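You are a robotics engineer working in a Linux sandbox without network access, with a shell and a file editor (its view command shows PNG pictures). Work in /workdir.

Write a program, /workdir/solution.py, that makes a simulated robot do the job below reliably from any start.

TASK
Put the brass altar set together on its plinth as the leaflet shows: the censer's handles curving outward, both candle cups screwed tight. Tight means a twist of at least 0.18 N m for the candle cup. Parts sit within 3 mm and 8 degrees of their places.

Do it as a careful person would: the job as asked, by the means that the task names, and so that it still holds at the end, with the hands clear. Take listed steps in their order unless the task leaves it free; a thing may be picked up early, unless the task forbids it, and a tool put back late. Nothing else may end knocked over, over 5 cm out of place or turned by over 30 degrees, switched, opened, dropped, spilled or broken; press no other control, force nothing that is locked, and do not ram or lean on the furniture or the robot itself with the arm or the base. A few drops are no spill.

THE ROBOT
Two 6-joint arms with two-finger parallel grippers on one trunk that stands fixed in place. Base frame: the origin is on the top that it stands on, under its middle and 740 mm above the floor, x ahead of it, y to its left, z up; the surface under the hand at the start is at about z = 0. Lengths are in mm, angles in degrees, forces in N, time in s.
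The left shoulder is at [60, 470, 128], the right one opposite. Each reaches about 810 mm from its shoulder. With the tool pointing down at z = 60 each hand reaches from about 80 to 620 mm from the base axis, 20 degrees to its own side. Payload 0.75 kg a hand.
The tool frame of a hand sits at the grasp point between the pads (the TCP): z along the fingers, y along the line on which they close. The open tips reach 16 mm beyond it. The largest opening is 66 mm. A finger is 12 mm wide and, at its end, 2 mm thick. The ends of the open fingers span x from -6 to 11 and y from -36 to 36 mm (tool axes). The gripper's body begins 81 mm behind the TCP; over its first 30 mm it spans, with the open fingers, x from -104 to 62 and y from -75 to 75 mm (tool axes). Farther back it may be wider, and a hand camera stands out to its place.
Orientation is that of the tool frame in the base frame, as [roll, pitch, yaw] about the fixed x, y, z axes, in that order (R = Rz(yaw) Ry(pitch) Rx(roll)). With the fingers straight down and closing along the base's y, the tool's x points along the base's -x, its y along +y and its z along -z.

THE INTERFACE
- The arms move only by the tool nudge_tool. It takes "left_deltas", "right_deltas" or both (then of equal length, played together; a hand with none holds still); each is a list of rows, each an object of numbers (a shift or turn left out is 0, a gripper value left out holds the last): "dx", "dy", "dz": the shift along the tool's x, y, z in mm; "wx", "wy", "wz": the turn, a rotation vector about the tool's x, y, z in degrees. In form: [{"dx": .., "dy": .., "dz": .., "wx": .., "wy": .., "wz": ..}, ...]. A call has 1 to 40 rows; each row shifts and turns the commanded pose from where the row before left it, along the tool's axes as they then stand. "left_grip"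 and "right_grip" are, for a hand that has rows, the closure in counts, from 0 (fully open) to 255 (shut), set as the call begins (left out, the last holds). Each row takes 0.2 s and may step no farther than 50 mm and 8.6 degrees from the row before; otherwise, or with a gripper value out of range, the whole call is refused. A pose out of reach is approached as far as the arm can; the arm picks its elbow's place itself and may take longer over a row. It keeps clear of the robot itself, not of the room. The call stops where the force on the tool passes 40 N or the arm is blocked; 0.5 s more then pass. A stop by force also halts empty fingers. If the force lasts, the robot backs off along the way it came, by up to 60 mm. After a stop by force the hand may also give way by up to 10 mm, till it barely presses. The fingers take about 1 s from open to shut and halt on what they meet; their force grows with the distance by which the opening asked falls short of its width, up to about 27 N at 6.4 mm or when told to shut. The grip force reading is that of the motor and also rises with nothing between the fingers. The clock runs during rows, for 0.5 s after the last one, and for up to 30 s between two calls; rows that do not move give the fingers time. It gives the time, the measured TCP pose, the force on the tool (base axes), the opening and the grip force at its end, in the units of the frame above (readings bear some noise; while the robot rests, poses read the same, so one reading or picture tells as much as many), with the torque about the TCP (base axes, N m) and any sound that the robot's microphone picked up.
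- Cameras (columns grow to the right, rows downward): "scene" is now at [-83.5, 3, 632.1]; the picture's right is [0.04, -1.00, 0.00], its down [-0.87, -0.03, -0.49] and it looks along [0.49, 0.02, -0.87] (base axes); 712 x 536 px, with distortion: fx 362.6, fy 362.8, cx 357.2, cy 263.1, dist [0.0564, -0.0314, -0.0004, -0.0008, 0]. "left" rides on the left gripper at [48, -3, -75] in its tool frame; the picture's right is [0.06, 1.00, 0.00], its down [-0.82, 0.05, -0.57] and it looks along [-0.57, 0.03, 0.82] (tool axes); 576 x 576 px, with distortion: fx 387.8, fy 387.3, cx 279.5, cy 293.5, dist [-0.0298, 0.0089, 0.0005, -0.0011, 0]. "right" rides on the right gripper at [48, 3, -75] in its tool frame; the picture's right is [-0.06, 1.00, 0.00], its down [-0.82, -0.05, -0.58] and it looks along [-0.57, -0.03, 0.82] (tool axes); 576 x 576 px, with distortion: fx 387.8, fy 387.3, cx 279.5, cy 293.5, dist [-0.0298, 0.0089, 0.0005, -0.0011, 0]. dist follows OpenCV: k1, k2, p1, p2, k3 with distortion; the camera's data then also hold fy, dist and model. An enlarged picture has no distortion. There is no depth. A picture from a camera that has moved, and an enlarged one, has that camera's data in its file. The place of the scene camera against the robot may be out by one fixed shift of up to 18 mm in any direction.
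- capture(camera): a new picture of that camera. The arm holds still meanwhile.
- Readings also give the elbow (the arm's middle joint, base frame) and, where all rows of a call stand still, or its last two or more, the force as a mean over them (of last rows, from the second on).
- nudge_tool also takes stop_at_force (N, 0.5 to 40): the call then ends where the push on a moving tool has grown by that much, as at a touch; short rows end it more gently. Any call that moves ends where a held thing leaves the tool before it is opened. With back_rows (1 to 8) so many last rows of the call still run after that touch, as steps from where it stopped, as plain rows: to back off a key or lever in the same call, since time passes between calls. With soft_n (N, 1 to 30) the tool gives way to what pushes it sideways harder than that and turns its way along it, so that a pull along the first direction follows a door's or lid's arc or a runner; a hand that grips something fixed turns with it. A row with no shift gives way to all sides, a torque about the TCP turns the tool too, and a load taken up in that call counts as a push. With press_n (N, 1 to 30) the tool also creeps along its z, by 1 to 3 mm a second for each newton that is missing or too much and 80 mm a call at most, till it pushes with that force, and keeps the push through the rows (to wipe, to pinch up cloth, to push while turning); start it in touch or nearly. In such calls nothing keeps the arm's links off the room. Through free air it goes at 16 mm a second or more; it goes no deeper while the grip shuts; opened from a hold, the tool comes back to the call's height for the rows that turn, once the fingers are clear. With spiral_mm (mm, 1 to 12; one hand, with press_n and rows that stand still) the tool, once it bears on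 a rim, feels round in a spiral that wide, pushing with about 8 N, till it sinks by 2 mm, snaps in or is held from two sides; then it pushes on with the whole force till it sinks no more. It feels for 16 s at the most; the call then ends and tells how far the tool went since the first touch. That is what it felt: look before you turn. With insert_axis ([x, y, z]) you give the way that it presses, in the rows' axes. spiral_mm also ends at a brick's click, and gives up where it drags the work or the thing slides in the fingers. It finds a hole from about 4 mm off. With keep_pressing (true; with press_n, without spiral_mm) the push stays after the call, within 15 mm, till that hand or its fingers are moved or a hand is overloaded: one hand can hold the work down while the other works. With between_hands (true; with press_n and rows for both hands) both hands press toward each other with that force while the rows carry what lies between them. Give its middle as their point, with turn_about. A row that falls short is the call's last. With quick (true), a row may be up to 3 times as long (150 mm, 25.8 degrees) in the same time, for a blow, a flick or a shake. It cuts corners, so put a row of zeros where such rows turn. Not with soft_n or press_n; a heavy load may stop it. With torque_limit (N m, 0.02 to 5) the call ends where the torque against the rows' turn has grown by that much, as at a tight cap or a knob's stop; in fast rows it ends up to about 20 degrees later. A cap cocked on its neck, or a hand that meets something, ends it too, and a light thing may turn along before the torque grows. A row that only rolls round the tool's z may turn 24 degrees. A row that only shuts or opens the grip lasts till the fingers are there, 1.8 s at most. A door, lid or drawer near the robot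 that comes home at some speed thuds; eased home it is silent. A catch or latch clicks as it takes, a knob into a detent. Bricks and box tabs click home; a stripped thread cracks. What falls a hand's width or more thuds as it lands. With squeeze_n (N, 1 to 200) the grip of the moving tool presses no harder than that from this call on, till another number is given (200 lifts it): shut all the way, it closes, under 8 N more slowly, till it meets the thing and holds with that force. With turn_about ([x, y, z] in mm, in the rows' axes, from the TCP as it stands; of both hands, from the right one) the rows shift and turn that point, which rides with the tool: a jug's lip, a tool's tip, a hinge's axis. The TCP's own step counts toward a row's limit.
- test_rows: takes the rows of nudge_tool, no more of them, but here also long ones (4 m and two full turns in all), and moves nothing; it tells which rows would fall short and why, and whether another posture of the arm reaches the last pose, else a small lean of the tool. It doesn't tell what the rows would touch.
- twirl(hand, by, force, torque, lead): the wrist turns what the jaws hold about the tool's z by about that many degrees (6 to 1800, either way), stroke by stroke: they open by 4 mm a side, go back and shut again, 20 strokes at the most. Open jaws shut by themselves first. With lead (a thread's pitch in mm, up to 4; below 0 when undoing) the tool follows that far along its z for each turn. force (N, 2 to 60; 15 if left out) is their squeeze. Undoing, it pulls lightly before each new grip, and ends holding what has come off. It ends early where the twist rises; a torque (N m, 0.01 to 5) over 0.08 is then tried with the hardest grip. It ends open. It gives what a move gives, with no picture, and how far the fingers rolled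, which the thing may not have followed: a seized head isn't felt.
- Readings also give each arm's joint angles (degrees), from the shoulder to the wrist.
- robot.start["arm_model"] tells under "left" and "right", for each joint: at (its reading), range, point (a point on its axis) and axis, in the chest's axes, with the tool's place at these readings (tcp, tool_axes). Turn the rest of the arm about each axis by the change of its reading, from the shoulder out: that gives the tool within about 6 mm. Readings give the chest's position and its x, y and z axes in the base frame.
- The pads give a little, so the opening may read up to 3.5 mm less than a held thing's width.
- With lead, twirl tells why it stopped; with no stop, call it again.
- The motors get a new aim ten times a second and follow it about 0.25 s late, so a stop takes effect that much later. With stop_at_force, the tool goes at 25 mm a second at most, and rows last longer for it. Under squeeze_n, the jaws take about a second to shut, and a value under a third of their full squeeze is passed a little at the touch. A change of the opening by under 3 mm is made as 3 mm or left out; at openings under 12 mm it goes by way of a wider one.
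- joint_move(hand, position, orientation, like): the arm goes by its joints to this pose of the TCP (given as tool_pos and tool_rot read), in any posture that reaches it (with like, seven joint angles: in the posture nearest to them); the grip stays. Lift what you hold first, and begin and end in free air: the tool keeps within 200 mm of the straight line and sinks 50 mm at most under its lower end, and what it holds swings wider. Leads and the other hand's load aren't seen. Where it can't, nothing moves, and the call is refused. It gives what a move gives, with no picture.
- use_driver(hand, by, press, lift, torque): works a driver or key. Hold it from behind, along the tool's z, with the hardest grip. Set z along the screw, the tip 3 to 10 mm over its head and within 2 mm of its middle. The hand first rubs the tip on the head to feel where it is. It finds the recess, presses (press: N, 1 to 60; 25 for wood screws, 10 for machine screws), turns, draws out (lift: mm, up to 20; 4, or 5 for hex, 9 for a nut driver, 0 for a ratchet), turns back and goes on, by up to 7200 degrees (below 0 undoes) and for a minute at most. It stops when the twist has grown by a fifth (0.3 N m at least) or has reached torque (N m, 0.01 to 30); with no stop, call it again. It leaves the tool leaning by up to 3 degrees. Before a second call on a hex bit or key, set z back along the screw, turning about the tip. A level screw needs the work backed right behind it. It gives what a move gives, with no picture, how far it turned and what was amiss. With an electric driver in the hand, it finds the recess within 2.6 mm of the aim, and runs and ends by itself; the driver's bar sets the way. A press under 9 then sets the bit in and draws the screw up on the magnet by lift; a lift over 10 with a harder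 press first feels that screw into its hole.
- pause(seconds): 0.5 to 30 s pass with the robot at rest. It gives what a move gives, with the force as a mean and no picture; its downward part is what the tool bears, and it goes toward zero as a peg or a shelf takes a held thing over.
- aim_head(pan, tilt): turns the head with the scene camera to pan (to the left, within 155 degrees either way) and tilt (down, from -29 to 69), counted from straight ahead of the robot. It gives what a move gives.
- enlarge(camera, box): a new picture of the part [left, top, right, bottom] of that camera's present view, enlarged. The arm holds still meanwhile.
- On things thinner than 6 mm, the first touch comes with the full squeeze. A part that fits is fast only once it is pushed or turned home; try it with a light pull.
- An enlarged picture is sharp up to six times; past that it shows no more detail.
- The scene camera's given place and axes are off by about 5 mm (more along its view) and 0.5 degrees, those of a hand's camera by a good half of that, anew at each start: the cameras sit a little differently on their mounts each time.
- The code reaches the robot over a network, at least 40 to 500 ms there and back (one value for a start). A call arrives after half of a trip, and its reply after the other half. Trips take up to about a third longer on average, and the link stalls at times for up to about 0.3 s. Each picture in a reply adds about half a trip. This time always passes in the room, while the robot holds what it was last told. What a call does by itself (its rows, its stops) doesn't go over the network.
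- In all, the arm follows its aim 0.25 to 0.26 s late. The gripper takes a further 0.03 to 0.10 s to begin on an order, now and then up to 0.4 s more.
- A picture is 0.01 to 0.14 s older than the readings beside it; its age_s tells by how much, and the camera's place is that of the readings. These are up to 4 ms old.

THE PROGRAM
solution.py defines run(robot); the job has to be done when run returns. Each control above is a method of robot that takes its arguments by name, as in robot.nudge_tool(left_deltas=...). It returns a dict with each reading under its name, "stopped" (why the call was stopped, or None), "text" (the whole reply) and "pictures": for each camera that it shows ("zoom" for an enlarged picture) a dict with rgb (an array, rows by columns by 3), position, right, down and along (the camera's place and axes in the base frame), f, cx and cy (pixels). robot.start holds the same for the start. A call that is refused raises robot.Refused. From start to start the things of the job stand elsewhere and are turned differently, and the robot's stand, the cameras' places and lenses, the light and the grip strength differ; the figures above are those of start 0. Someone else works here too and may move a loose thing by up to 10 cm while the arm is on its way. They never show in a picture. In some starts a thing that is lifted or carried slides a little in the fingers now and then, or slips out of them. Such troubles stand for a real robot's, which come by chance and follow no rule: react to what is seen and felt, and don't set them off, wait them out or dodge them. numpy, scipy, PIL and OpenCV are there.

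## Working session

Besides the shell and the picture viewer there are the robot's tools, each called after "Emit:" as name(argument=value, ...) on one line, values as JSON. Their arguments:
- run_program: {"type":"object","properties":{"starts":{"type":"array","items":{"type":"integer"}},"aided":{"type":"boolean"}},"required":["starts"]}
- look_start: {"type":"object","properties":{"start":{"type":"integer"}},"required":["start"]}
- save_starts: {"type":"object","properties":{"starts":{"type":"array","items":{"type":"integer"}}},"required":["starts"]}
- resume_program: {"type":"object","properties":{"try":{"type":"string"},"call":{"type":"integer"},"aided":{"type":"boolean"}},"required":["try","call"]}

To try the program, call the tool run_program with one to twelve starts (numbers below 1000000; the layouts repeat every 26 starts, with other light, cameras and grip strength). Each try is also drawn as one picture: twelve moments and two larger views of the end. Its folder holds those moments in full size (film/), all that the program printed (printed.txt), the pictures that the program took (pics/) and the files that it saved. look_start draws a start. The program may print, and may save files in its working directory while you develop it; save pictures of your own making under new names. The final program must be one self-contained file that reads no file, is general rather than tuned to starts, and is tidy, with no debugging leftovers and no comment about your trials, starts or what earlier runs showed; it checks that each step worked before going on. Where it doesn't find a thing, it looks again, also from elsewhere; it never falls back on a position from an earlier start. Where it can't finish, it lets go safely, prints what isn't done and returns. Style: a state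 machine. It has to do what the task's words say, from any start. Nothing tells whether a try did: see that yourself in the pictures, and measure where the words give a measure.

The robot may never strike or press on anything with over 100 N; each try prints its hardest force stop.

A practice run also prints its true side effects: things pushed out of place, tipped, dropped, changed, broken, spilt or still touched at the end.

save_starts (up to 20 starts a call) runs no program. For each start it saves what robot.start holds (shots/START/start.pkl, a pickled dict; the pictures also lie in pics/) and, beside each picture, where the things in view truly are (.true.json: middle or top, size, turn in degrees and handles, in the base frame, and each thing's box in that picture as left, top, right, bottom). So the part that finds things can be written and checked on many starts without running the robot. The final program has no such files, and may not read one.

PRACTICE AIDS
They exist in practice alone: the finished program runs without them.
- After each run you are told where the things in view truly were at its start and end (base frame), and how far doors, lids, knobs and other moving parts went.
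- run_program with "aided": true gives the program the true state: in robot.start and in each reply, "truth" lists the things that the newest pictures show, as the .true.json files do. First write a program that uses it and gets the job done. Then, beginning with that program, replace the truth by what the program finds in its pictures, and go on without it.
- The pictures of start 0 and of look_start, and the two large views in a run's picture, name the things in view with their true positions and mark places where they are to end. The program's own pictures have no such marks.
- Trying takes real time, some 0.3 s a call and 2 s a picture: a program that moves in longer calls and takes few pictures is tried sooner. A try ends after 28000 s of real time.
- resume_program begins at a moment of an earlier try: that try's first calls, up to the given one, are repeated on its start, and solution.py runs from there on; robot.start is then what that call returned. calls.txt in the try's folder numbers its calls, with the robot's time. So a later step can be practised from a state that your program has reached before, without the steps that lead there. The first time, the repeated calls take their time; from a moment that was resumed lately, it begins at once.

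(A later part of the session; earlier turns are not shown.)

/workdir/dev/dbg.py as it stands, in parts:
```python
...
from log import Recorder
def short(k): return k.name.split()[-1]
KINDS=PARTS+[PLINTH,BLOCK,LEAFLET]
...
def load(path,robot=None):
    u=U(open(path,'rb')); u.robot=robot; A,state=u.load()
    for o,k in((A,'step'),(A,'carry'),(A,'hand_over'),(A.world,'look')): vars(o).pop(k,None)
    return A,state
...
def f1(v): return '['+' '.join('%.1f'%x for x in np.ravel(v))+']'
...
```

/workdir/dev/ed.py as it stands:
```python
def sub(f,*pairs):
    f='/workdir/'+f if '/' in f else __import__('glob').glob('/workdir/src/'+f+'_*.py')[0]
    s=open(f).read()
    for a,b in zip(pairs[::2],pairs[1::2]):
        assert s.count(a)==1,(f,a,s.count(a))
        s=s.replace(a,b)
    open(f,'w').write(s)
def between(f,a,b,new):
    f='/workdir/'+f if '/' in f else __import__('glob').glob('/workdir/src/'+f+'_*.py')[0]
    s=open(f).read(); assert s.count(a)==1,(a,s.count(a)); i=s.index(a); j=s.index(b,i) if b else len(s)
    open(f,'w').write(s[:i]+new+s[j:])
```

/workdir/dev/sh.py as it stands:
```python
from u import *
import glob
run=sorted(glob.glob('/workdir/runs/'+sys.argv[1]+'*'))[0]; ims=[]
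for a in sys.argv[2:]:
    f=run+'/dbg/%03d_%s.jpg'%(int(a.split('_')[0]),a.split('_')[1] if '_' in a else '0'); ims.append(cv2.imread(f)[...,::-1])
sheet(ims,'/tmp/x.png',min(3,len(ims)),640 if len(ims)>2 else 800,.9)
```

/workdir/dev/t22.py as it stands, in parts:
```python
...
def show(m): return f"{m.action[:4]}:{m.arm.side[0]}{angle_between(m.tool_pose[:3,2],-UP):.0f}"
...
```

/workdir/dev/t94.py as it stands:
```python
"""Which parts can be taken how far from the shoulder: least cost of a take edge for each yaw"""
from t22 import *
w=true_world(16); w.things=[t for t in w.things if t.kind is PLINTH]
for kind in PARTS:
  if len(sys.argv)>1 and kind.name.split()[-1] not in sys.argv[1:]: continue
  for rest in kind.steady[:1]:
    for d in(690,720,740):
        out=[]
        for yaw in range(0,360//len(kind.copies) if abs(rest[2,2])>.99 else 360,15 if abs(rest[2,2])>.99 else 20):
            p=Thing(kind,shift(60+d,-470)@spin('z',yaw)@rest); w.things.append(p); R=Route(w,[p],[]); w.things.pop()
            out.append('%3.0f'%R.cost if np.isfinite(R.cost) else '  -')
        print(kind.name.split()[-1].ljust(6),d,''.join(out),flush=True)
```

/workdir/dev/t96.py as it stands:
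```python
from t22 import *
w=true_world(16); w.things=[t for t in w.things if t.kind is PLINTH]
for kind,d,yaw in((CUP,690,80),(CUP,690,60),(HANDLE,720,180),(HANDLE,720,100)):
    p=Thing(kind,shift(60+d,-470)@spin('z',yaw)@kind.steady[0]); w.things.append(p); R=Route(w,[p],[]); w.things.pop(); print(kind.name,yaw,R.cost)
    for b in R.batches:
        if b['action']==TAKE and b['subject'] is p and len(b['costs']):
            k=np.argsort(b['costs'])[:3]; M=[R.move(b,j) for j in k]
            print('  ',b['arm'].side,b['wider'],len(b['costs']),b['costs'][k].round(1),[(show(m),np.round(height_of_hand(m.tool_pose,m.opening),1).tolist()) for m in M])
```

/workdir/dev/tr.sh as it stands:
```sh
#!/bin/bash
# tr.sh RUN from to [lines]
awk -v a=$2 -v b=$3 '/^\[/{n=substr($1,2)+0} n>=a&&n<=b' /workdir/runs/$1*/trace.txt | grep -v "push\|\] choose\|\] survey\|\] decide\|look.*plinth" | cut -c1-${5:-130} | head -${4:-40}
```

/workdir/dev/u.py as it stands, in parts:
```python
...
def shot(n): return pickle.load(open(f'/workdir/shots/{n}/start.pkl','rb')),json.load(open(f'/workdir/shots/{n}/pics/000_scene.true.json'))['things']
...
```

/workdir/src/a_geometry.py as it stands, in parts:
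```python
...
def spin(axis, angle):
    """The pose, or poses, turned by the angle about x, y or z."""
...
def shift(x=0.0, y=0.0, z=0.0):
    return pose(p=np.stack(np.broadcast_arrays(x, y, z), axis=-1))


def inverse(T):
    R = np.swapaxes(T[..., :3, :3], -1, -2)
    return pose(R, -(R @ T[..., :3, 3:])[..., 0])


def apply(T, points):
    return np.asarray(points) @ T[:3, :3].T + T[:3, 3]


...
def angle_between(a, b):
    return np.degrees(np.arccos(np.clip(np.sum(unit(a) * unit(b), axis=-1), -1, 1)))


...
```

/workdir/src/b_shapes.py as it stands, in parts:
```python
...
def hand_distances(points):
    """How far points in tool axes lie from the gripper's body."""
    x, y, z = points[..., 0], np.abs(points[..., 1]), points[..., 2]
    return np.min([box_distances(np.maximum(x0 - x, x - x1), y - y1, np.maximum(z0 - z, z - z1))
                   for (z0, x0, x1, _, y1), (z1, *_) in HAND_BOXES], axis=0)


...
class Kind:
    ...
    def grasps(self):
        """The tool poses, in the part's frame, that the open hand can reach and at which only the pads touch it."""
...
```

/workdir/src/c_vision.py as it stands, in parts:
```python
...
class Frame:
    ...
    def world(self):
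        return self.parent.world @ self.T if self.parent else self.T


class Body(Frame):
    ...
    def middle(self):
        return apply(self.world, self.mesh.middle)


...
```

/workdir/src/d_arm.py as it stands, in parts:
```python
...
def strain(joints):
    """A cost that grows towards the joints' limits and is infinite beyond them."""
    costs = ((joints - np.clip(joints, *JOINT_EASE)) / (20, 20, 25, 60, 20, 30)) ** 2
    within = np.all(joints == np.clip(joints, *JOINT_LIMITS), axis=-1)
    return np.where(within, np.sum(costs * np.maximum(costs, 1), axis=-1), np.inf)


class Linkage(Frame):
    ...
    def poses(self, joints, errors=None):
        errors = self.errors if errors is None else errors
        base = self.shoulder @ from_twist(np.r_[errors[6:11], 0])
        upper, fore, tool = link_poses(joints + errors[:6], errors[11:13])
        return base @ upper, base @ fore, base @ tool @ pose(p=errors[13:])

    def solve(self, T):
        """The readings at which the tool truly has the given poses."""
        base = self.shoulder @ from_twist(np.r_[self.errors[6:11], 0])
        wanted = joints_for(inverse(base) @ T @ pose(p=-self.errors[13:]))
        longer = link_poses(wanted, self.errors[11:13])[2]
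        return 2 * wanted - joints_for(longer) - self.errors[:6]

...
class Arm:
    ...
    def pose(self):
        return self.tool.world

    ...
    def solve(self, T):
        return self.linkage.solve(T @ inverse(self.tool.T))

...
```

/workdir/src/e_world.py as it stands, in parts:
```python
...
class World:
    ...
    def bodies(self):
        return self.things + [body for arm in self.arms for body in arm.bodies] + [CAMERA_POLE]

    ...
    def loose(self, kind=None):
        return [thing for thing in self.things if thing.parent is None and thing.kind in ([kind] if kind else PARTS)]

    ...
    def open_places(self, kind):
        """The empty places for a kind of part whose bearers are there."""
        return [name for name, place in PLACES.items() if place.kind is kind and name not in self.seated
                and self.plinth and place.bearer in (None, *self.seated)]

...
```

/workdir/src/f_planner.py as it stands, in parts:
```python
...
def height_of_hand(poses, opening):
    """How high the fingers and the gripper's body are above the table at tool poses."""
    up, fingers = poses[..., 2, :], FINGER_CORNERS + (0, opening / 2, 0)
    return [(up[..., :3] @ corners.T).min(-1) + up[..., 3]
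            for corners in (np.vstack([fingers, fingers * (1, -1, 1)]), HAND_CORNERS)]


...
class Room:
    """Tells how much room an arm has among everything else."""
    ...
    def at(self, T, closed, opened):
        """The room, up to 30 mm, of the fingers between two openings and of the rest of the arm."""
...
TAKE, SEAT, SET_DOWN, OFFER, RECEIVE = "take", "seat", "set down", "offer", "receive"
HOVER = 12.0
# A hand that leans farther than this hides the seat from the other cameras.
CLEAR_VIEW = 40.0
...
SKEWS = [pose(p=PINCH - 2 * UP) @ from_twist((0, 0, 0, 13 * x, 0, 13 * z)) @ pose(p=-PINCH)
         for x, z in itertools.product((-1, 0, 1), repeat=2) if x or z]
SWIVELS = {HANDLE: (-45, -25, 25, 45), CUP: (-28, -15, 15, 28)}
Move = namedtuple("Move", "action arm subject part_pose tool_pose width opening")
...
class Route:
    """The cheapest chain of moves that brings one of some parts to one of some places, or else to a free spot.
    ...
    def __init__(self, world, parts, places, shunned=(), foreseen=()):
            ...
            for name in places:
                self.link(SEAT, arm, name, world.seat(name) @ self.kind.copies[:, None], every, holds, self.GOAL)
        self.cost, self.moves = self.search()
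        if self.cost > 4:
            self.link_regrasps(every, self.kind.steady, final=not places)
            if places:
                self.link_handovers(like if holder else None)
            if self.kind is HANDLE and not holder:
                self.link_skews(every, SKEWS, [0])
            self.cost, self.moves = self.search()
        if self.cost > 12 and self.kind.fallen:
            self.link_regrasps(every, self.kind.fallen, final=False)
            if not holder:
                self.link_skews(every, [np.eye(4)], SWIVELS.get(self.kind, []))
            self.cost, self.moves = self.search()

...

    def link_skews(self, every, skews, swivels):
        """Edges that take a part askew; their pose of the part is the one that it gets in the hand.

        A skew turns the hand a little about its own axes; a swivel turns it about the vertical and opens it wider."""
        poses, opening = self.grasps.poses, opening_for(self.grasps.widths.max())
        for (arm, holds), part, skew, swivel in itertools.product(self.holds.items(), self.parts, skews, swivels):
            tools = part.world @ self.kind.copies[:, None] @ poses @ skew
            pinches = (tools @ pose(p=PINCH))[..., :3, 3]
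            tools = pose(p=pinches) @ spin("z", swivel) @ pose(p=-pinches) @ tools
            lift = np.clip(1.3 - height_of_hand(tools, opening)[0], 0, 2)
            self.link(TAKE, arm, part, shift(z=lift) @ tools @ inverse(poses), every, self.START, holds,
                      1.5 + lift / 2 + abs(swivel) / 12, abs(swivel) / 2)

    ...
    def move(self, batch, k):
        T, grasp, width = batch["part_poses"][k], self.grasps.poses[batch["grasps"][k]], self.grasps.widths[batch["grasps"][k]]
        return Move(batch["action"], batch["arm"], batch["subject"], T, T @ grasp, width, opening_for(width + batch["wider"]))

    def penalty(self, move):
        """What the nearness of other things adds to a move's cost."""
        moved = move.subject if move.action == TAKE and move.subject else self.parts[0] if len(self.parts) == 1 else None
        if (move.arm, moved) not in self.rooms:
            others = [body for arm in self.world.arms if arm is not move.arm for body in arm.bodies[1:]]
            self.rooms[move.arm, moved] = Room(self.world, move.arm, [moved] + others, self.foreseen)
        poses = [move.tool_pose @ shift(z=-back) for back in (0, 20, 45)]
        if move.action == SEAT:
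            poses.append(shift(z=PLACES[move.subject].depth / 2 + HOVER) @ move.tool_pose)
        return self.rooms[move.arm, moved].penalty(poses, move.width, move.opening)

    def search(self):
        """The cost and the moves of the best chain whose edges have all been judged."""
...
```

```bash
cd /workdir/dev; python t96.py 2>&1 | cut -c1-170; sed -n 1,60p ../src/a_geometry.py | grep -n "def spin" -A14;  grep -n "def pose" -A12 ../src/a_geometry.py
```

```text
candle cup 80 inf
   right 0.0 15 [inf inf inf] [('take:r30', [-1.4, 47.7]), ('take:r33', [-1.9, 41.9]), ('take:r38', [-2.2, 34.2])]
   right 14.0 25 [inf inf inf] [('take:r47', [-1.0, 23.0]), ('take:r33', [-3.3, 43.9]), ('take:r38', [-3.6, 36.2])]
   right 7.5 17 [inf inf inf] [('take:r47', [-0.2, 23.0]), ('take:r33', [-1.7, 43.9]), ('take:r38', [-2.0, 36.2])]
   right 7.5 9 [inf inf inf] [('take:r47', [-0.2, 23.0]), ('take:r29', [-1.1, 50.9]), ('take:r30', [-1.2, 49.7])]
   right 14.0 13 [inf inf inf] [('take:r47', [-1.0, 23.0]), ('take:r37', [-3.9, 39.8]), ('take:r32', [-3.4, 46.3])]
candle cup 60 8.142658409646568
   right 0.0 17 [4.9 4.9 7.1] [('take:r46', [1.5, 23.7]), ('take:r46', [1.5, 23.7]), ('take:r56', [1.7, 7.0])]
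censer handle 180 inf
censer handle 100 12.23510412421672
   right 0.0 6 [7.9 inf inf] [('take:r30', [0.9, 35.1]), ('take:r50', [-0.9, 10.9]), ('take:r50', [-0.9, 10.9])]
   right 0.0 4 [6.9 7.  7.4] [('take:r50', [1.3, 13.5]), ('take:r40', [1.3, 29.8]), ('take:r50', [1.3, 13.5])]
   right 0.0 4 [6.4 8.5 inf] [('take:r42', [1.4, 28.2]), ('take:r51', [1.2, 11.2]), ('take:r51', [0.4, 10.6])]
   right 0.0 6 [4.8 6.2 8.4] [('take:r40', [1.3, 7.1]), ('take:r43', [-0.1, 26.8]), ('take:r40', [1.7, 7.5])]
   right 0.0 10 [4.8 6.6 6.7] [('take:r40', [1.3, 8.4]), ('take:r40', [0.8, 30.4]), ('take:r40', [1.5, 30.9])]
   right 0.0 5 [ 6.6  6.7 10.3] [('take:r40', [0.8, 30.4]), ('take:r40', [1.5, 30.9]), ('take:r40', [0.8, 30.4])]
   right 0.0 5 [8.4 inf inf] [('take:r40', [1.7, 7.5]), ('take:r43', [-1.3, 26.1]), ('take:r43', [-0.1, 26.8])]
   right 0.0 4 [6.9 8.1 inf] [('take:r42', [1.4, 28.2]), ('take:r32', [1.6, 44.3]), ('take:r42', [0.5, 27.4])]
   right 0.0 5 [5.7 6.  8.1] [('take:r40', [1.3, 29.8]), ('take:r40', [1.3, 29.8]), ('take:r50', [1.3, 13.5])]
   right 22.5 4 [9.8 9.9 9.9] [('take:r50', [1.3, 13.1]), ('take:r40', [1.3, 8.1]), ('take:r50', [1.1, 12.9])]
   right 12.5 9 [7.  7.2 7.3] [('take:r50', [1.1, 12.9]), ('take:r40', [1.3, 8.1]), ('take:r40', [1.3, 30.2])]
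   right 12.5 3 [ 8.4  8.9 10. ] [('take:r50', [1.3, 13.1]), ('take:r40', [1.3, 8.1]), ('take:r40', [1.3, 30.2])]
27:def spin(axis, angle):
28-    """The pose, or poses, turned by the angle about x, y or z."""
29-    angle = np.radians(angle)
30-    T = np.zeros(np.shape(angle) + (4, 4))
31-    i = "xyz".index(axis)
32-    j, k = (i + 1) % 3, (i + 2) % 3
33-    T[..., i, i] = T[..., 3, 3] = 1
34-    T[..., j, j] = T[..., k, k] = np.cos(angle)
35-    T[..., k, j] = np.sin(angle)
36-    T[..., j, k] = -T[..., k, j]
37-    return T
38-
39-
40-def pose(R=np.eye(3), p=(0, 0, 0)):
41-    T = np.zeros(np.broadcast_shapes(np.shape(R)[:-2], np.shape(p)[:-1]) + (4, 4))
40:def pose(R=np.eye(3), p=(0, 0, 0)):
41-    T = np.zeros(np.broadcast_shapes(np.shape(R)[:-2], np.shape(p)[:-1]) + (4, 4))
42-    T[..., :3, :3], T[..., :3, 3], T[..., 3, 3] = R, p, 1
43-    return T
44-
45-
46-def shift(x=0.0, y=0.0, z=0.0):
47-    return pose(p=np.stack(np.broadcast_arrays(x, y, z), axis=-1))
48-
49-
50-def inverse(T):
51-    R = np.swapaxes(T[..., :3, :3], -1, -2)
52-    return pose(R, -(R @ T[..., :3, 3:])[..., 0])
```

```bash
cd /workdir/dev; python - <<'E'
from ed import *
sub('f','self.link_skews(every, SKEWS, [0])','self.link_skews(every, [0])','self.link_skews(every, [np.eye(4)], SWIVELS','self.link_skews(every, SWIVELS',
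'def link_skews(self, every, skews, swivels)','def link_skews(self, every, swivels)','self.parts, skews, swivels)','self.parts, SKEWS, swivels)',
'repeat=2) if x or z]','repeat=2)]','HANDLE: (-45, -25, 25, 45), CUP: (-28, -15, 15, 28)','HANDLE: (-50, -25, 25, 50), CUP: (-22, 22)')
E
export OMP_NUM_THREADS=1 OPENBLAS_NUM_THREADS=1; time (python t94.py handle & python t94.py cup; wait)
```

```text
cup    690   5  5  6  8  9  9  8  5  4  4  4  5  8  9  9  8  6  5
handle 690  12 12 10  9  9  9 10 11 15 14 10  9  9 10 10 13 15 13
cup    720   6  7  8 10 11 11  9  7  5  5  5  7  9 11 11 10  8  7
handle 720   -  - 15 11 12 12 12  -  -  -  -  - 13 12 15  -  -  -
cup    740  12 12 13 11  -  - 11  9  7  6  7  9 11  -  - 11 13 12
handle 740   -  -  - 15  -  -  -  -  -  -  -  -  -  -  -  -  -  -
real	1m26.980s
user	2m32.427s
sys	0m1.248s
```

```bash
cd /workdir/dev; cat > t97.py <<'E'
from dbg import *
from t22 import show
S=sorted(glob.glob('/workdir/runs/027_start120/snap/*choose*'))
for f in S[-22:-19]:
    A,_=load(f); w=A.world; P=w.loose(HANDLE); t=time.time(); R=Route(w,P,w.open_places(HANDLE)); print(f[-16:],[f1(p.middle) for p in P],R.cost,[(show(m),m.opening) for m in R.moves],time.time()-t)
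st,_=shot(0); print(st['arm_model']['left']['range'])
E
python t97.py
```

```text
/0420_choose.pkl ['[741.5 -247.9 6.0]'] inf [] 2.442326068878174
/0430_choose.pkl ['[740.9 -248.9 5.9]'] inf [] 1.996978998184204
/0438_choose.pkl ['[740.4 -247.1 6.0]'] inf [] 1.6157314777374268
[[-175.0, 175.0], [-104.0, 70.0], [0.0, 0.0], [2.0, 178.0], [-175.0, 175.0], [-105.0, 126.0], [-175.0, 175.0]]
```

```bash
cd /workdir/dev; cat > t98.py <<'E'
from dbg import *
S=sorted(glob.glob('/workdir/runs/027_start120/snap/*choose*'))
A,_=load(S[-21]); w=A.world; p=w.loose(HANDLE)[0]; arm=w.arms[1]; print(arm.linkage.errors.round(1),p.world.round(2))
out=[]
for sw in(0,-25,25,-50,50):
  for sk in SKEWS:
    T=p.world@HANDLE.grasps.poses@sk; c=(T@pose(p=PINCH))[:,:3,3]; T=pose(p=c)@spin('z',sw)@pose(p=-c)@T
    f,h=height_of_hand(T,26); J=arm.solve(T); over=np.maximum(J-JOINT_LIMITS[1],JOINT_LIMITS[0]-J).max(1)
    out+=[(over[k],sw,f[k],h[k],angle_between(T[k,:3,2],-UP),J[k].round(),HANDLE.grasps.costs[k]) for k in range(len(T)) if f[k]>-4 and h[k]>-5]
out.sort(key=lambda r:r[0])
for r in out[:14]: print('over %.1f sw %d fing %.1f hand %.1f lean %.0f'%r[:5],r[5],r[6])
E
python t98.py
```

```text
[ 0.4  0.4 -0.5 -1.5 -1.5  1.1 -2.6 -1.3 -1.  -0.2 -0.2  3.5 -0.3  0.7 -0.5  0.7] [[  -0.6    -0.     -0.8   774.1 ]
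 [  -0.8     0.      0.6  -261.25]
 [   0.      1.     -0.      5.98]
 [   0.      0.      0.      1.  ]]
over -6.8 sw 25 fing -3.7 hand 6.3 lean 53 [ 22.  57.  53. -36.  25.  69.] 0.0
over -6.8 sw 50 fing -1.5 hand 8.4 lean 51 [ 14.  57.  52.  32.  25. -28.] 0.0
over -6.3 sw 25 fing -1.5 hand 8.4 lean 51 [ 22.  58.  51. -31.  27.  51.] 0.0
over -6.2 sw 50 fing 0.1 hand 12.0 lean 50 [ 15.  58.  50.  28.  27. -37.] 0.0
over -5.8 sw 25 fing 0.1 hand 12.0 lean 50 [ 21.  58.  49. -27.  29.  34.] 0.0
over -5.5 sw 50 fing 0.5 hand 12.0 lean 50 [ 19.  57.  52. -12.  23.  16.] 0.0
over -5.5 sw 50 fing -1.9 hand 10.4 lean 50 [ 19.  57.  52. -12.  23.   3.] 0.0
over -5.5 sw 50 fing -1.9 hand 10.4 lean 50 [ 19.  57.  52. -12.  23.  29.] 0.0
over -4.5 sw 50 fing -3.7 hand 6.3 lean 53 [ 14.  57.  54.  35.  23. -18.] 0.0
over -4.3 sw 50 fing -1.2 hand 11.1 lean 50 [18. 60. 46. -8. 26. 24.] 1.5
over -4.3 sw 50 fing -1.2 hand 11.1 lean 50 [18. 60. 46. -8. 26. -2.] 1.5
over -4.3 sw 50 fing 1.2 hand 12.7 lean 50 [18. 60. 46. -8. 26. 11.] 1.5
over -4.2 sw 50 fing -3.0 hand 7.0 lean 53 [ 13.  60.  47.  33.  26. -16.] 1.5
over -4.1 sw 50 fing -3.7 hand 6.3 lean 53 [ 24.  60.  47. -43.  33.  34.] 0.0
```

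```bash
cd /workdir/dev; cat >> t98.py <<'E'
print()
for sw in(25,50):
  for sk in SKEWS:
    T=p.world@HANDLE.grasps.poses@sk; c=(T@pose(p=PINCH))[:,:3,3]; T=pose(p=c)@spin('z',sw)@pose(p=-c)@T
    f,h=height_of_hand(T,26)
    for k in range(len(T)):
        if f[k]>-1.2 and h[k]>6 and np.isfinite(strain(arm.solve(T[k]))): print(sw,'%.1f %.1f'%(f[k],h[k]),*[arm.solve(X).round() for X in(T[k],T[k]@shift(z=-50),shift(z=25)@T[k])])
E
python t98.py | tail -n +20 | head -20
```

```text
25 0.1 12.0 [ 21.  58.  49. -27.  29.  34.] [ 23.  47.  66. -34.  25.  42.] [ 21.  56.  48. -25.  31.  31.]
25 0.8 12.7 [ 20.  61.  43. -23.  31.  28.] [ 21.  49.  62. -30.  26.  37.] [ 20.  59.  42. -21.  34.  26.]
25 -0.8 9.1 [ 20.  60.  45. -26.  28.  45.] [ 21.  48.  64. -35.  24.  54.] [ 20.  58.  44. -24.  31.  42.]
25 1.0 6.5 [  20.   62.   36.  -10.   44. -160.] [  21.   50.   54.  -12.   39. -158.] [  20.   61.   35.  -10.   47. -161.]
25 -0.0 42.8 [22. 63. 32. -9. 56. -3.] [ 23.  51.  46. -10.  54.  -1.] [22. 65. 22. -8. 63. -4.]
50 0.1 12.0 [ 15.  58.  50.  28.  27. -37.] [ 14.  46.  67.  35.  24. -45.] [ 15.  56.  49.  26.  30. -34.]
50 0.5 28.7 [ 14.  64.  33.  18.  47. -24.] [ 13.  52.  49.  20.  43. -28.] [ 14.  68.  20.  16.  56. -21.]
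50 0.8 12.7 [ 13.  61.  43.  27.  31. -36.] [ 12.  49.  62.  34.  27. -45.] [ 13.  59.  42.  25.  34. -34.]
50 -0.8 9.1 [ 13.  61.  45.  30.  29. -26.] [ 12.  48.  64.  39.  24. -36.] [ 13.  58.  44.  28.  31. -24.]
50 -1.1 28.2 [19. 64. 33. -4. 45. -5.] [19. 50. 52. -5. 40. -3.] [19. 62. 32. -4. 48. -5.]
50 0.5 12.0 [ 19.  57.  52. -12.  23.  16.] [ 20.  45.  68. -17.  19.  21.] [ 19.  55.  51. -11.  26.  15.]
50 0.9 29.6 [19. 64. 33. -4. 45.  8.] [19. 50. 52. -5. 40. 10.] [19. 62. 32. -4. 48.  8.]
50 1.2 12.7 [18. 60. 46. -8. 26. 11.] [ 18.  47.  64. -11.  21.  15.] [18. 58. 45. -7. 29. 10.]
50 -0.6 6.0 [  19.   62.   37.   -5.   43. -158.] [  19.   49.   55.   -6.   38. -157.] [  19.   60.   35.   -4.   46. -159.]
50 -1.1 28.2 [19. 64. 33. -4. 45. 21.] [19. 50. 52. -5. 40. 23.] [19. 62. 32. -4. 48. 21.]
50 1.0 6.5 [ 14.  64.  34.  18.  46. 155.] [ 13.  51.  52.  21.  42. 151.] [ 14.  62.  32.  18.  50. 156.]
50 -0.8 9.1 [ 22.  64.  39. -35.  37.  37.] [ 24.  51.  58. -43.  33.  47.] [ 22.  62.  38. -33.  39.  34.]
50 -0.0 42.8 [ 17.  62.  32.  11.  55. -39.] [ 17.  51.  47.  11.  52. -40.] [ 17.  60.  33.  10.  57. -39.]
50 0.1 12.0 [ 24.  61.  43. -36.  37.  52.] [ 26.  49.  60. -43.  34.  61.] [ 24.  59.  42. -34.  40.  49.]
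```

```bash
cd /workdir/dev; cat > t98.py <<'E'
from dbg import *
from t22 import show
S=sorted(glob.glob('/workdir/runs/027_start120/snap/*choose*'))
A,_=load(S[-21]); w=A.world; p=w.loose(HANDLE)[0]; R=Route(w,[p],w.open_places(HANDLE)); print(R.cost,[(short(t.kind),f1(t.middle)) for t in w.things if t.middle[0]>500])
for b in R.batches:
    if b['action']==TAKE and b['subject'] is p and len(b['costs']):
        k=np.argsort(b['costs'])[:2]; M=[R.move(b,j) for j in k]; room=Room(w,b['arm'],[p])
        print('  ',b['arm'].side,b['wider'],len(b['costs']),b['costs'][k].round(1),[(show(m),np.round(room.at(m.tool_pose,m.width,m.opening),1).tolist()) for m in M])
E
python t98.py | head -30
```

```text
inf [('leaflet', '[646.2 4.5 132.5]'), ('handle', '[740.9 -248.9 5.9]')]
   right 0.0 1 [inf] [('take:r34', [0.9, -13.4])]
   right 12.5 2 [inf inf] [('take:r50', [-4.2, -14.5]), ('take:r50', [1.2, -16.2])]
   right 25.0 2 [13.9 41.4] [('take:r50', [1.0, 8.5]), ('take:r50', [0.9, 0.1])]
   right 12.5 3 [inf inf] [('take:r51', [-5.0, -11.1]), ('take:r42', [-2.5, -11.8])]
   right 25.0 3 [inf inf] [('take:r51', [-1.3, -1.3]), ('take:r42', [-1.6, -1.3])]
   right 12.5 1 [inf] [('take:r34', [-13.8, -11.0])]
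   right 12.5 3 [inf inf] [('take:r53', [-6.7, -14.8]), ('take:r43', [-3.2, -16.1])]
   right 25.0 3 [inf inf] [('take:r53', [-5.5, 0.5]), ('take:r43', [-5.1, -0.3])]
   right 25.0 3 [inf inf] [('take:r50', [-6.4, -14.6]), ('take:r40', [-7.6, -13.5])]
   right 25.0 3 [inf inf] [('take:r50', [-4.6, -13.6]), ('take:r40', [-5.7, -13.7])]
   right 25.0 4 [10.7  inf] [('take:r40', [-5.2, -12.5]), ('take:r50', [-3.9, -14.9])]
   right 12.5 1 [inf] [('take:r34', [-12.6, -19.3])]
   right 25.0 3 [inf inf] [('take:r53', [-15.8, -23.3]), ('take:r53', [-6.9, -17.9])]
   right 25.0 3 [inf inf] [('take:r51', [-17.8, -15.5]), ('take:r51', [-4.9, -14.9])]
   right 25.0 1 [inf] [('take:r50', [-16.6, -12.1])]
```

```bash
cd /workdir/dev; python - <<'E'
from ed import *
sub('f','''        poses = [move.tool_pose @ shift(z=-back) for back in (0, 20, 45)]
''','''        poses = [shift(z=SHORT_DROP * (move.action == SET_DOWN)) @ move.tool_pose @ shift(z=-back) for back in (0, 20, 45)]
''','''HOVER = 12.0
''','''HOVER, SHORT_DROP = 12.0, 2.0
''')
E
python t97.py
```

```text
/0420_choose.pkl ['[741.5 -247.9 6.0]'] 25.65446743739999 [('take:r50', np.float64(48.0)), ('set :r50', np.float64(23.0)), ('take:l0', np.float64(25.5)), ('offe:l60', np.float64(25.5)), ('rece:r33', np.float64(26.0)), ('seat:r30', np.float64(26.0))] 2.814073085784912
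/0430_choose.pkl ['[740.9 -248.9 5.9]'] 25.41395701395428 [('take:r50', np.float64(48.0)), ('set :r50', np.float64(23.0)), ('take:l0', np.float64(25.5)), ('offe:l60', np.float64(25.5)), ('rece:r33', np.float64(26.0)), ('seat:r30', np.float64(26.0))] 2.1267120838165283
/0438_choose.pkl ['[740.4 -247.1 6.0]'] 45.89769515227606 [('take:r50', np.float64(48.0)), ('set :r50', np.float64(23.0)), ('take:l0', np.float64(25.5)), ('offe:l60', np.float64(25.5)), ('rece:r33', np.float64(26.0)), ('seat:r30', np.float64(26.0))] 2.1991307735443115
[[-175.0, 175.0], [-104.0, 70.0], [0.0, 0.0], [2.0, 178.0], [-175.0, 175.0], [-105.0, 126.0], [-175.0, 175.0]]
```

```bash
cd /workdir/dev; ./tr.sh 027_start115 900 965 40 190; echo; ./tr.sh 027_start119 345 375 20 190; echo; ./tr.sh 027_start114 350 385 20 190; echo; ./tr.sh 027_start120 60 100 30 190
```

```text
[919 1682s 2064r] screw 
      offset [-0.8 0.1 -2.7 0.1 -0.0 -0.0]
      shut 25.7 of 26.6 force 24.4
      twist 8 -4 14 37
[931 1701s 2090r] leave_cup 
      offset [-0.6 -0.0 -2.7 0.2 0.2 -0.0]
[935 1704s 2098r] reach take:l26 seat:l50 second cup
Trouble in 'reach': no clear way for the left arm
[938 1720s 2105r] recover 
   forget cup [267.8 281.0 12.9]
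   found cup q0.91 [268.5 281.7 12.9] tilt 76
[941 1722s 2110r] reach take:l36 seat:l40 second cup
Trouble in 'reach': no clear way for the left arm
[941 1722s 2110r] recover 
   forget cup [268.5 281.7 12.9]
   found cup q0.92 [268.5 281.7 12.9] tilt 76
[944 1726s 2117r] reach take:l4 set :l4 take:l36 seat:l40 second cup
   look 113 s1.5 cup:100/96 
[949 1739s 2124r] grasp 
      shut 25.0 of 26.6 force 24.0
   look 114 s0.8 cup:90 
[958 1754s 2134r] set_down set :l1 take:l36 seat:l40 second cup
   look 115 s0.5 cup:92 
   look 116 s2.2 cup:98 

[347 592s 631r] reach take:l0 offe:l30 rece:r61 seat:r30 second handle
   look 52 s1.5 handle:92/100 
[353 605s 640r] grasp 
      shut 10.8 of 11.5 force 29.7
   look 53 s0.7 handle:77 
[363 620s 650r] hand_over offe:l30 rece:r61 seat:r30 second handle
   look 54 s0.4 handle:75 
   look 55 s4.3 handle:87/79 
Trouble in 'hand_over': the right arm has not followed its way
[373 647s 674r] recover 
   look 56 s0.2 handle:82 

[351 524s 595r] reach take:r0 offe:r30 rece:l61 seat:l30 second handle
   look 52 s1.1 handle:83/96 
[360 547s 608r] grasp 
      shut 10.9 of 11.5 force 25.0
   look 53 s1.0 handle:85 
[369 558s 617r] hand_over offe:r30 rece:l61 seat:l30 second handle
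   look 54 s0.8 handle:83 
   look 55 s7.5 handle:79/86 
      shut 0.0 of 12.0 force 18.9
Trouble in 'hand_over': the fingers have not closed on the censer handle
[382 581s 637r] recover 
   look 56 s2.0 handle:94 

[67 119s 181r] carry seat:l6 second foot
[69 127s 188r] align 
      offset [2.6 1.1 14.6 0.5 -5.7 -0.4]
      offset [1.0 -0.7 11.6 -0.1 -0.5 -0.1]
      offset [-1.2 1.2 12.8 0.2 0.0 0.2]
      offset [1.1 -1.0 12.4 -0.2 -0.1 -0.2]
      offset [-1.6 0.2 13.3 -0.1 0.1 0.2]
Trouble in 'align': the candlestick foot does not keep still
[95 143s 215r] recover 
   look 19 s0.9 foot:95 
```

```bash
cd /workdir/dev; cat t82.py; python t82.py 027_start119 right 366 373 | cut -c1-220; python sh.py 027_start114 55_0 55_1 54_0 56_0; grep -n "look 1[4-8] " ../runs/027_start120/trace.txt | cut -c1-160
```

```text
"""t82.py RUN side from to: the calls with the arm's readings"""
import pickle,glob,sys,numpy as np
L=pickle.load(open(glob.glob('/workdir/runs/'+sys.argv[1]+'*')[0]+'/log.pkl','rb')); s=sys.argv[2]
for i in range(int(sys.argv[3]),int(sys.argv[4])):
    n,k,r=L[i]
    if s+'_force' not in r or n in('capture','enlarge'): continue
    rows=k.get(s+'_deltas',[]); d=np.sum([[x.get(c,0) for c in('dx','dy','dz')] for x in rows],0).round(1) if rows else ''
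    print(i,n[:5],len(rows),d,r[s+'_tool_pos'],r[s+'_tool_rot'],'J',r[s+'_joint angles'],'F',r[s+'_force'],r[s+'_opening'],(r.get('stopped') or '')[:60])
367 nudge 1 [0. 0. 0.] [296.6, -469.2, 279.8] [-179.4, 12.1, -105.5] J [-9.9, -24.3, 0.0, 104.8, 12.0, 97.5, -82.6] F [4.0, -0.2, 3.7] 25.9 
368 nudge 36 [-507.9   67.4  -99.6] [95.8, -42.4, 217.0] [-119.4, -4.2, -43.7] J [106.3, -3.1, 0.0, 115.9, -69.2, 55.9, 4.1] F [-0.7, 0.3, 5.8] 25.9 
369 joint 0  [95.9, -43.3, 215.4] [-119.4, -4.4, -43.7] J [106.3, -3.1, 0.0, 116.2, -69.2, 55.9, 4.2] F [-0.9, 1.7, 4.9] 25.9 
372 nudge 11 [-4.7 -7.3 47.8] [108.1, -29.3, 206.5] [-119.4, -3.9, -43.8] J [103.6, -0.7, 0.0, 115.2, -70.8, 52.8, 5.4] F [0.9, -8.8, -0.3] 25.9 
50:   look 14 s4.0 foot:63/85/90 plinth:64/100/79 
52:   look 15 s5.9 foot:91/95/82 plinth:82/89/83 
54:   look 16 s3.2 foot:90/90/86 plinth:84/100/76 
56:   look 17 s4.6 foot:92/93/84 plinth:85/98/78 
58:   look 18 s3.1 foot:92/94/83 plinth:65/100/76 
```

View /tmp/x.png

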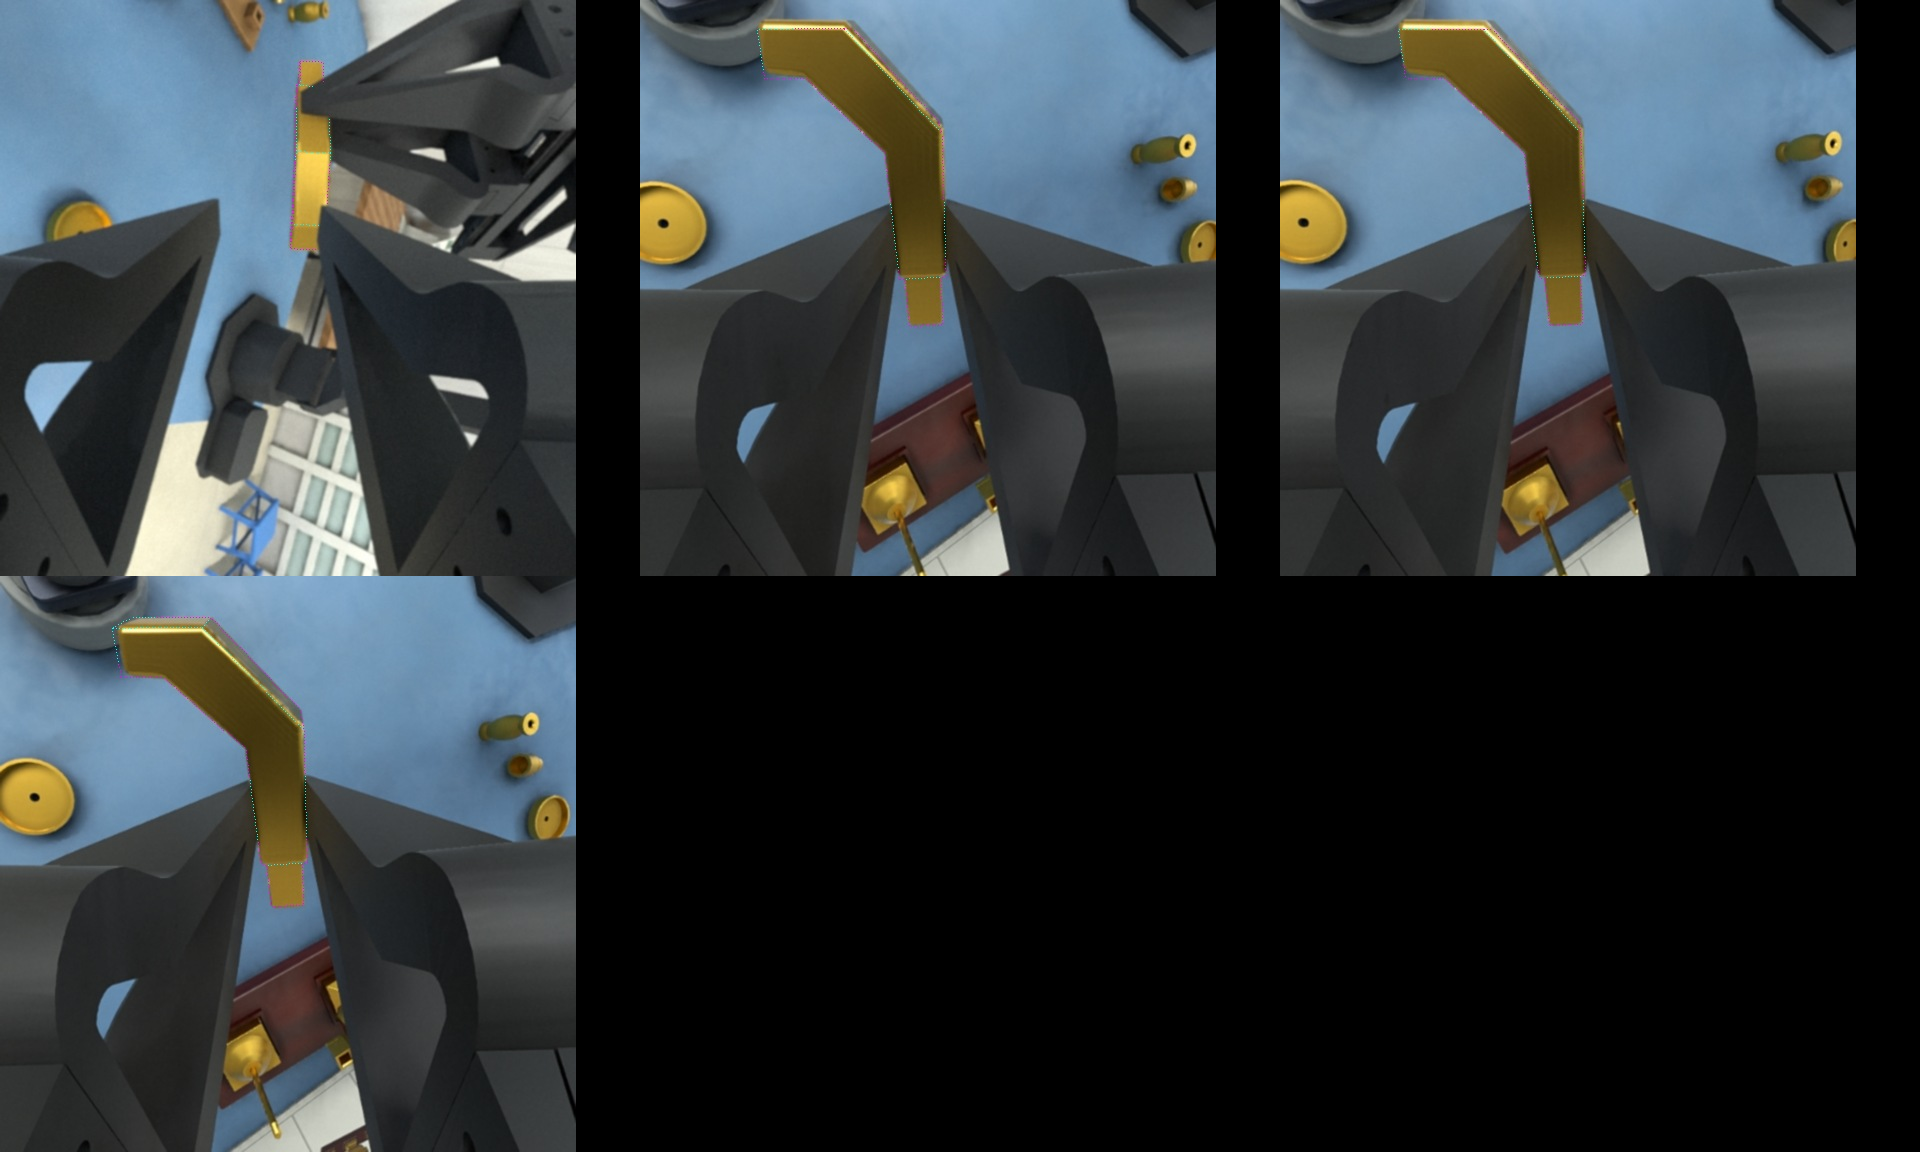

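```bash
cd /workdir/dev; python - <<'E'
from dbg import *
from t22 import show
L=pickle.load(open('/workdir/runs/027_start119/log.pkl','rb')); print(L[372][2]['text'][:700])
A,_=load(glob.glob('/workdir/runs/027_start119/snap/0373*')[0]); w=A.world
l,r=w.arms
def dist(a,b): 
    return min(KDTree(apply(x.world,x.mesh.cloud)).query(apply(y.world,y.mesh.cloud))[0].min() for x in a for y in b)
print('hand-hand',dist(l.bodies[3:],r.bodies[3:]),'hand-pole',dist(r.bodies[2:],[CAMERA_POLE]),[dist([b],[CAMERA_POLE]) for b in r.bodies])
A,_=load(glob.glob('/workdir/runs/027_start115/snap/0935_reach*')[0]); w=A.world; m=A.moves[0] if A.moves else None
E
```

```text
clock: 647.2
left_tool_pos: [169.8, 0.1, 194.7]
left_tool_rot: [-156.8, -22.3, -167.7]
left_force: [1.8, -4.3, -1.2]
left_torque: [0.03, -0.06, 0.06]
left_opening: 10.8
left_grasp_force: 29.9
left_joint angles: [66.9, 10.8, 0.0, 88.2, 27.9, 63.2, 74.9]
left_elbow: [104.9, 364.0, 412.1]
right_tool_pos: [108.1, -29.3, 206.5]
right_tool_rot: [-119.4, -3.9, -43.8]
right_force: [0.9, -8.8, -0.3]
right_torque: [-0.07, -0.07, -0.25]
right_opening: 25.9
right_grasp_force: 0.1
right_joint angles: [103.6, -0.7, 0.0, 115.2, -70.8, 52.8, 5.4]
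right_elbow: [47.1, -416.1, 429.1]
right hand out of reach, approached as far as the arm can: row 6 (row 6: the arm would meet the robot's body; short by 6.0 mm anTraceback (most recent call last):
  File "<stdin>", line 4, in <module>
  File "/workdir/dev/dbg.py", line 24, in load
    u=U(open(path,'rb')); u.robot=robot; A,state=u.load()
                                                 ~~~~~~^^
TypeError: Move.__new__() missing 1 required positional argument: 'opening'
```

```bash
cd /workdir/dev; sed -i 's/^def short(k)/Move.__new__.__defaults__=(40.0,)\ndef short(k)/' dbg.py; python - <<'E'
from dbg import *
from t22 import show
L=pickle.load(open('/workdir/runs/027_start119/log.pkl','rb')); print(L[372][2]['text'][590:1200])
A,_=load(glob.glob('/workdir/runs/027_start119/snap/0373*')[0]); w=A.world
l,r=w.arms
def dist(a,b): 
    return min(KDTree(apply(x.world,x.mesh.cloud)).query(apply(y.world,y.mesh.cloud))[0].min() for x in a for y in b)
print('hand-hand',dist(l.bodies[3:],r.bodies[3:]),'hand-pole',[round(dist([b],[CAMERA_POLE])) for b in r.bodies],[round(dist([b],[CAMERA_POLE])) for b in l.bodies])
import re,collections
C=collections.Counter()
for f in glob.glob('/workdir/runs/02*/log.pkl'):
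    for i,(n,k,r) in enumerate(pickle.load(open(f,'rb'))):
        if 'out of reach' in r.get('text',''):
            m=re.search(r'\(row \d+: ([^;]*)',r['text']); s='left' if 'left_deltas' in k else 'right'; print(f[14:-8],i,m and m[1],r[s+'_tool_pos'],r[s+'_tool_rot'])
E
```

```text
reach, approached as far as the arm can: row 6 (row 6: the arm would meet the robot's body; short by 6.0 mm and 0.0 degrees)
right joints allow a turn about the tool's z of: [0.0, -180.0]
chest position: [0.2, -0.1, 128.1]
chest axes: [[1.0, 0.0, 0.0], [0.0, 1.0, 0.0], [0.0, 0.0, 1.0]]
head pan, tilt: [8.0, 57.9]
hand-hand 31.29842046708226 hand-pole [312, 388, 108, 118, 144, 108, 133, 22] [312, 348, 274, 181, 186, 195, 208, 189]
020_start64 886 the arm would meet the robot's body [114.8, 19.8, 34.6] [-179.4, 29.5, -115.2]
020_start64 888 the arm would meet the robot's body [115.1, 20.5, 34.9] [-179.8, 29.6, -115.4]
027_start119 372 the arm would meet the robot's body [108.1, -29.3, 206.5] [-119.4, -3.9, -43.8]
023_start15 212 the arm would meet the robot's body [85.2, -29.5, 166.1] [157.6, -18.0, 51.9]
023_start15 584 the arm would meet the robot's body [121.1, -14.6, 58.9] [176.2, 39.0, -151.2]
020_start58 504 the arm would meet the robot's body [32.5, 318.2, 43.9] [179.1, -12.2, 44.6]
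020_start58 506 the arm would meet the robot's body [32.4, 317.0, 42.3] [178.8, -11.8, 44.9]
020_start58 508 the arm would meet the robot's body [32.6, 316.5, 40.5] [178.6, -11.6, 45.5]
020_start58 510 the arm would meet the robot's body [32.6, 316.0, 39.1] [178.5, -11.5, 45.5]
020_start58 512 the arm would meet the robot's body [32.4, 315.3, 37.7] [178.5, -11.4, 45.6]
020_start58 514 the arm would meet the robot's body [32.7, 315.2, 35.0] [178.5, -11.4, 45.6]
020_start58 516 the arm would meet the robot's body [32.8, 315.3, 33.8] [178.5, -11.4, 45.6]
020_start58 518 the arm would meet the robot's body [32.8, 315.1, 32.7] [178.4, -11.3, 45.7]
```

```bash
cd /workdir/dev; python - <<'E'
from dbg import *
R=[]
P=CAMERA_POLE.mesh.cloud
for f in glob.glob('/workdir/runs/02*/log.pkl'):
    for i,(n,k,r) in enumerate(pickle.load(open(f,'rb'))):
        for s in('left','right'):
            if s+'_deltas' in k and s+'_tool_pos' in r and np.hypot(*r[s+'_tool_pos'][:2])<260:
                T=pose(Rotation.from_euler('xyz',r[s+'_tool_rot'],degrees=True).as_matrix(),r[s+'_tool_pos']); q=apply(inverse(T),P); d=hand_distances(q); j=d.argmin()
                R.append((d[j],f[14:-8],i,'out of reach' in r['text'],q[j].round(),P[j].round()))
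R.sort(key=lambda r:r[0]); seen=set()
for r in R:
    if (r[1],r[2]//15,r[3]) in seen or r[0]>45 and not r[3]: continue
    seen.add((r[1],r[2]//15,r[3])); print('%.0f'%r[0],*r[1:])
E
```

```text
15 027_start119 372 True [-133.   30. -122.] [-73. -23. 231.]
16 027_start119 368 False [-134.   29. -101.] [-73. -23. 231.]
17 027_start117 270 False [-135.  -30. -120.] [-76.  19. 244.]
17 026_start21 1256 False [-131.  -33. -154.] [-59. -11. 213.]
17 023_start15 690 False [ 73.  20. -55.] [ 54. -23.  20.]
17 023_start15 689 False [ 73.  20. -54.] [ 54. -23.  20.]
19 027_start117 269 False [-138.  -31. -139.] [-91.  27. 262.]
21 027_start122 596 False [ -34.  -91. -105.] [-50.  36. 128.]
22 027_start122 1010 False [-133.   36. -156.] [-49.  38. 110.]
22 023_start15 591 False [ 36.  90. -69.] [-6. -8. 94.]
23 027_start116 649 False [ 29.  96. -75.] [ 0.  3. 84.]
23 020_start64 893 False [ 32.  95. -76.] [ 0.  3. 84.]
24 020_start64 886 True [ 32.  95. -75.] [ 0.  3. 84.]
24 020_start64 883 False [ 31.  96. -74.] [ 0.  3. 84.]
27 023_start15 527 False [ 26.  98. -60.] [ -7. -25.  76.]
28 023_start15 393 False [-143.  -41. -119.] [-76.  19. 244.]
28 025_start15 349 False [-143.  -40. -116.] [-76.  19. 244.]
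29 026_start29 668 False [-147.  -35. -100.] [52. 30. 20.]
30 026_start38 983 False [ 93.  17. -68.] [ 4. 19. 66.]
31 020_start59 282 False [-144.  -44. -123.] [-84.  19. 262.]
31 020_start59 614 False [-132.   30.  -63.] [41. 41. 20.]
32 027_start116 644 False [ 31. 105. -72.] [-14.  -7. 112.]
32 027_start122 618 False [ -34. -104.  -94.] [-34.  33. 119.]
32 026_start24 411 False [ 18. 104. -58.] [ 2. -8. 76.]
32 026_start29 525 False [ 47.  77. -54.] [-4.  3. 92.]
32 027_start119 304 False [-143.  -47. -111.] [-76.  19. 244.]
32 026_start29 524 False [ 47.  77. -54.] [-4.  3. 92.]
33 023_start15 584 True [  48.   90. -111.] [-16.   4. 119.]
35 026_start21 260 False [-148.   45. -128.] [-88. -25. 258.]
35 020_start58 249 False [-148.  -45. -124.] [-84.  19. 262.]
35 023_start15 212 True [ -44.  -99. -115.] [-60.   4. 218.]
35 023_start15 614 False [ 98. -21. -64.] [  0. -17.  76.]
35 023_start15 615 False [ 98. -22. -63.] [ 6. -8. 67.]
37 020_start59 285 False [-140.  -54. -154.] [-73.  10. 244.]
37 023_start17 391 False [-150.  -33.  -73.] [-4.  3. 92.]
37 026_start38 973 False [100.  23. -73.] [-16.  19. 110.]
37 027_start122 1002 False [-144.   54. -148.] [-22.  33.  92.]
37 020_start59 349 False [-51.  88. -56.] [  0. -17.  76.]
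39 027_start114 382 False [-157.  -34. -117.] [-90.  15. 280.]
39 027_start114 373 False [-155.  -41. -107.] [-84.  19. 262.]
39 026_start21 959 False [-157.  -35. -115.] [-95.  15. 289.]
39 023_start17 389 False [-151.  -33.  -70.] [-4.  3. 92.]
41 026_start21 963 False [-153.  -46. -152.] [-86.  15. 271.]
41 020_start59 344 False [-50.  90. -47.] [  0. -17.  76.]
41 023_start21 441 False [-155.  -45. -152.] [-86.  15. 271.]
42 026_start29 659 False [-159.  -39. -145.] [ 0.  3. 84.]
43 020_start62 351 False [-162.  -34. -113.] [-90.  15. 280.]
44 027_start116 1103 False [ -67.  -61. -218.] [-46.  33. 146.]
45 023_start19 507 False [-162.  -38. -117.] [-90.  15. 280.]
```

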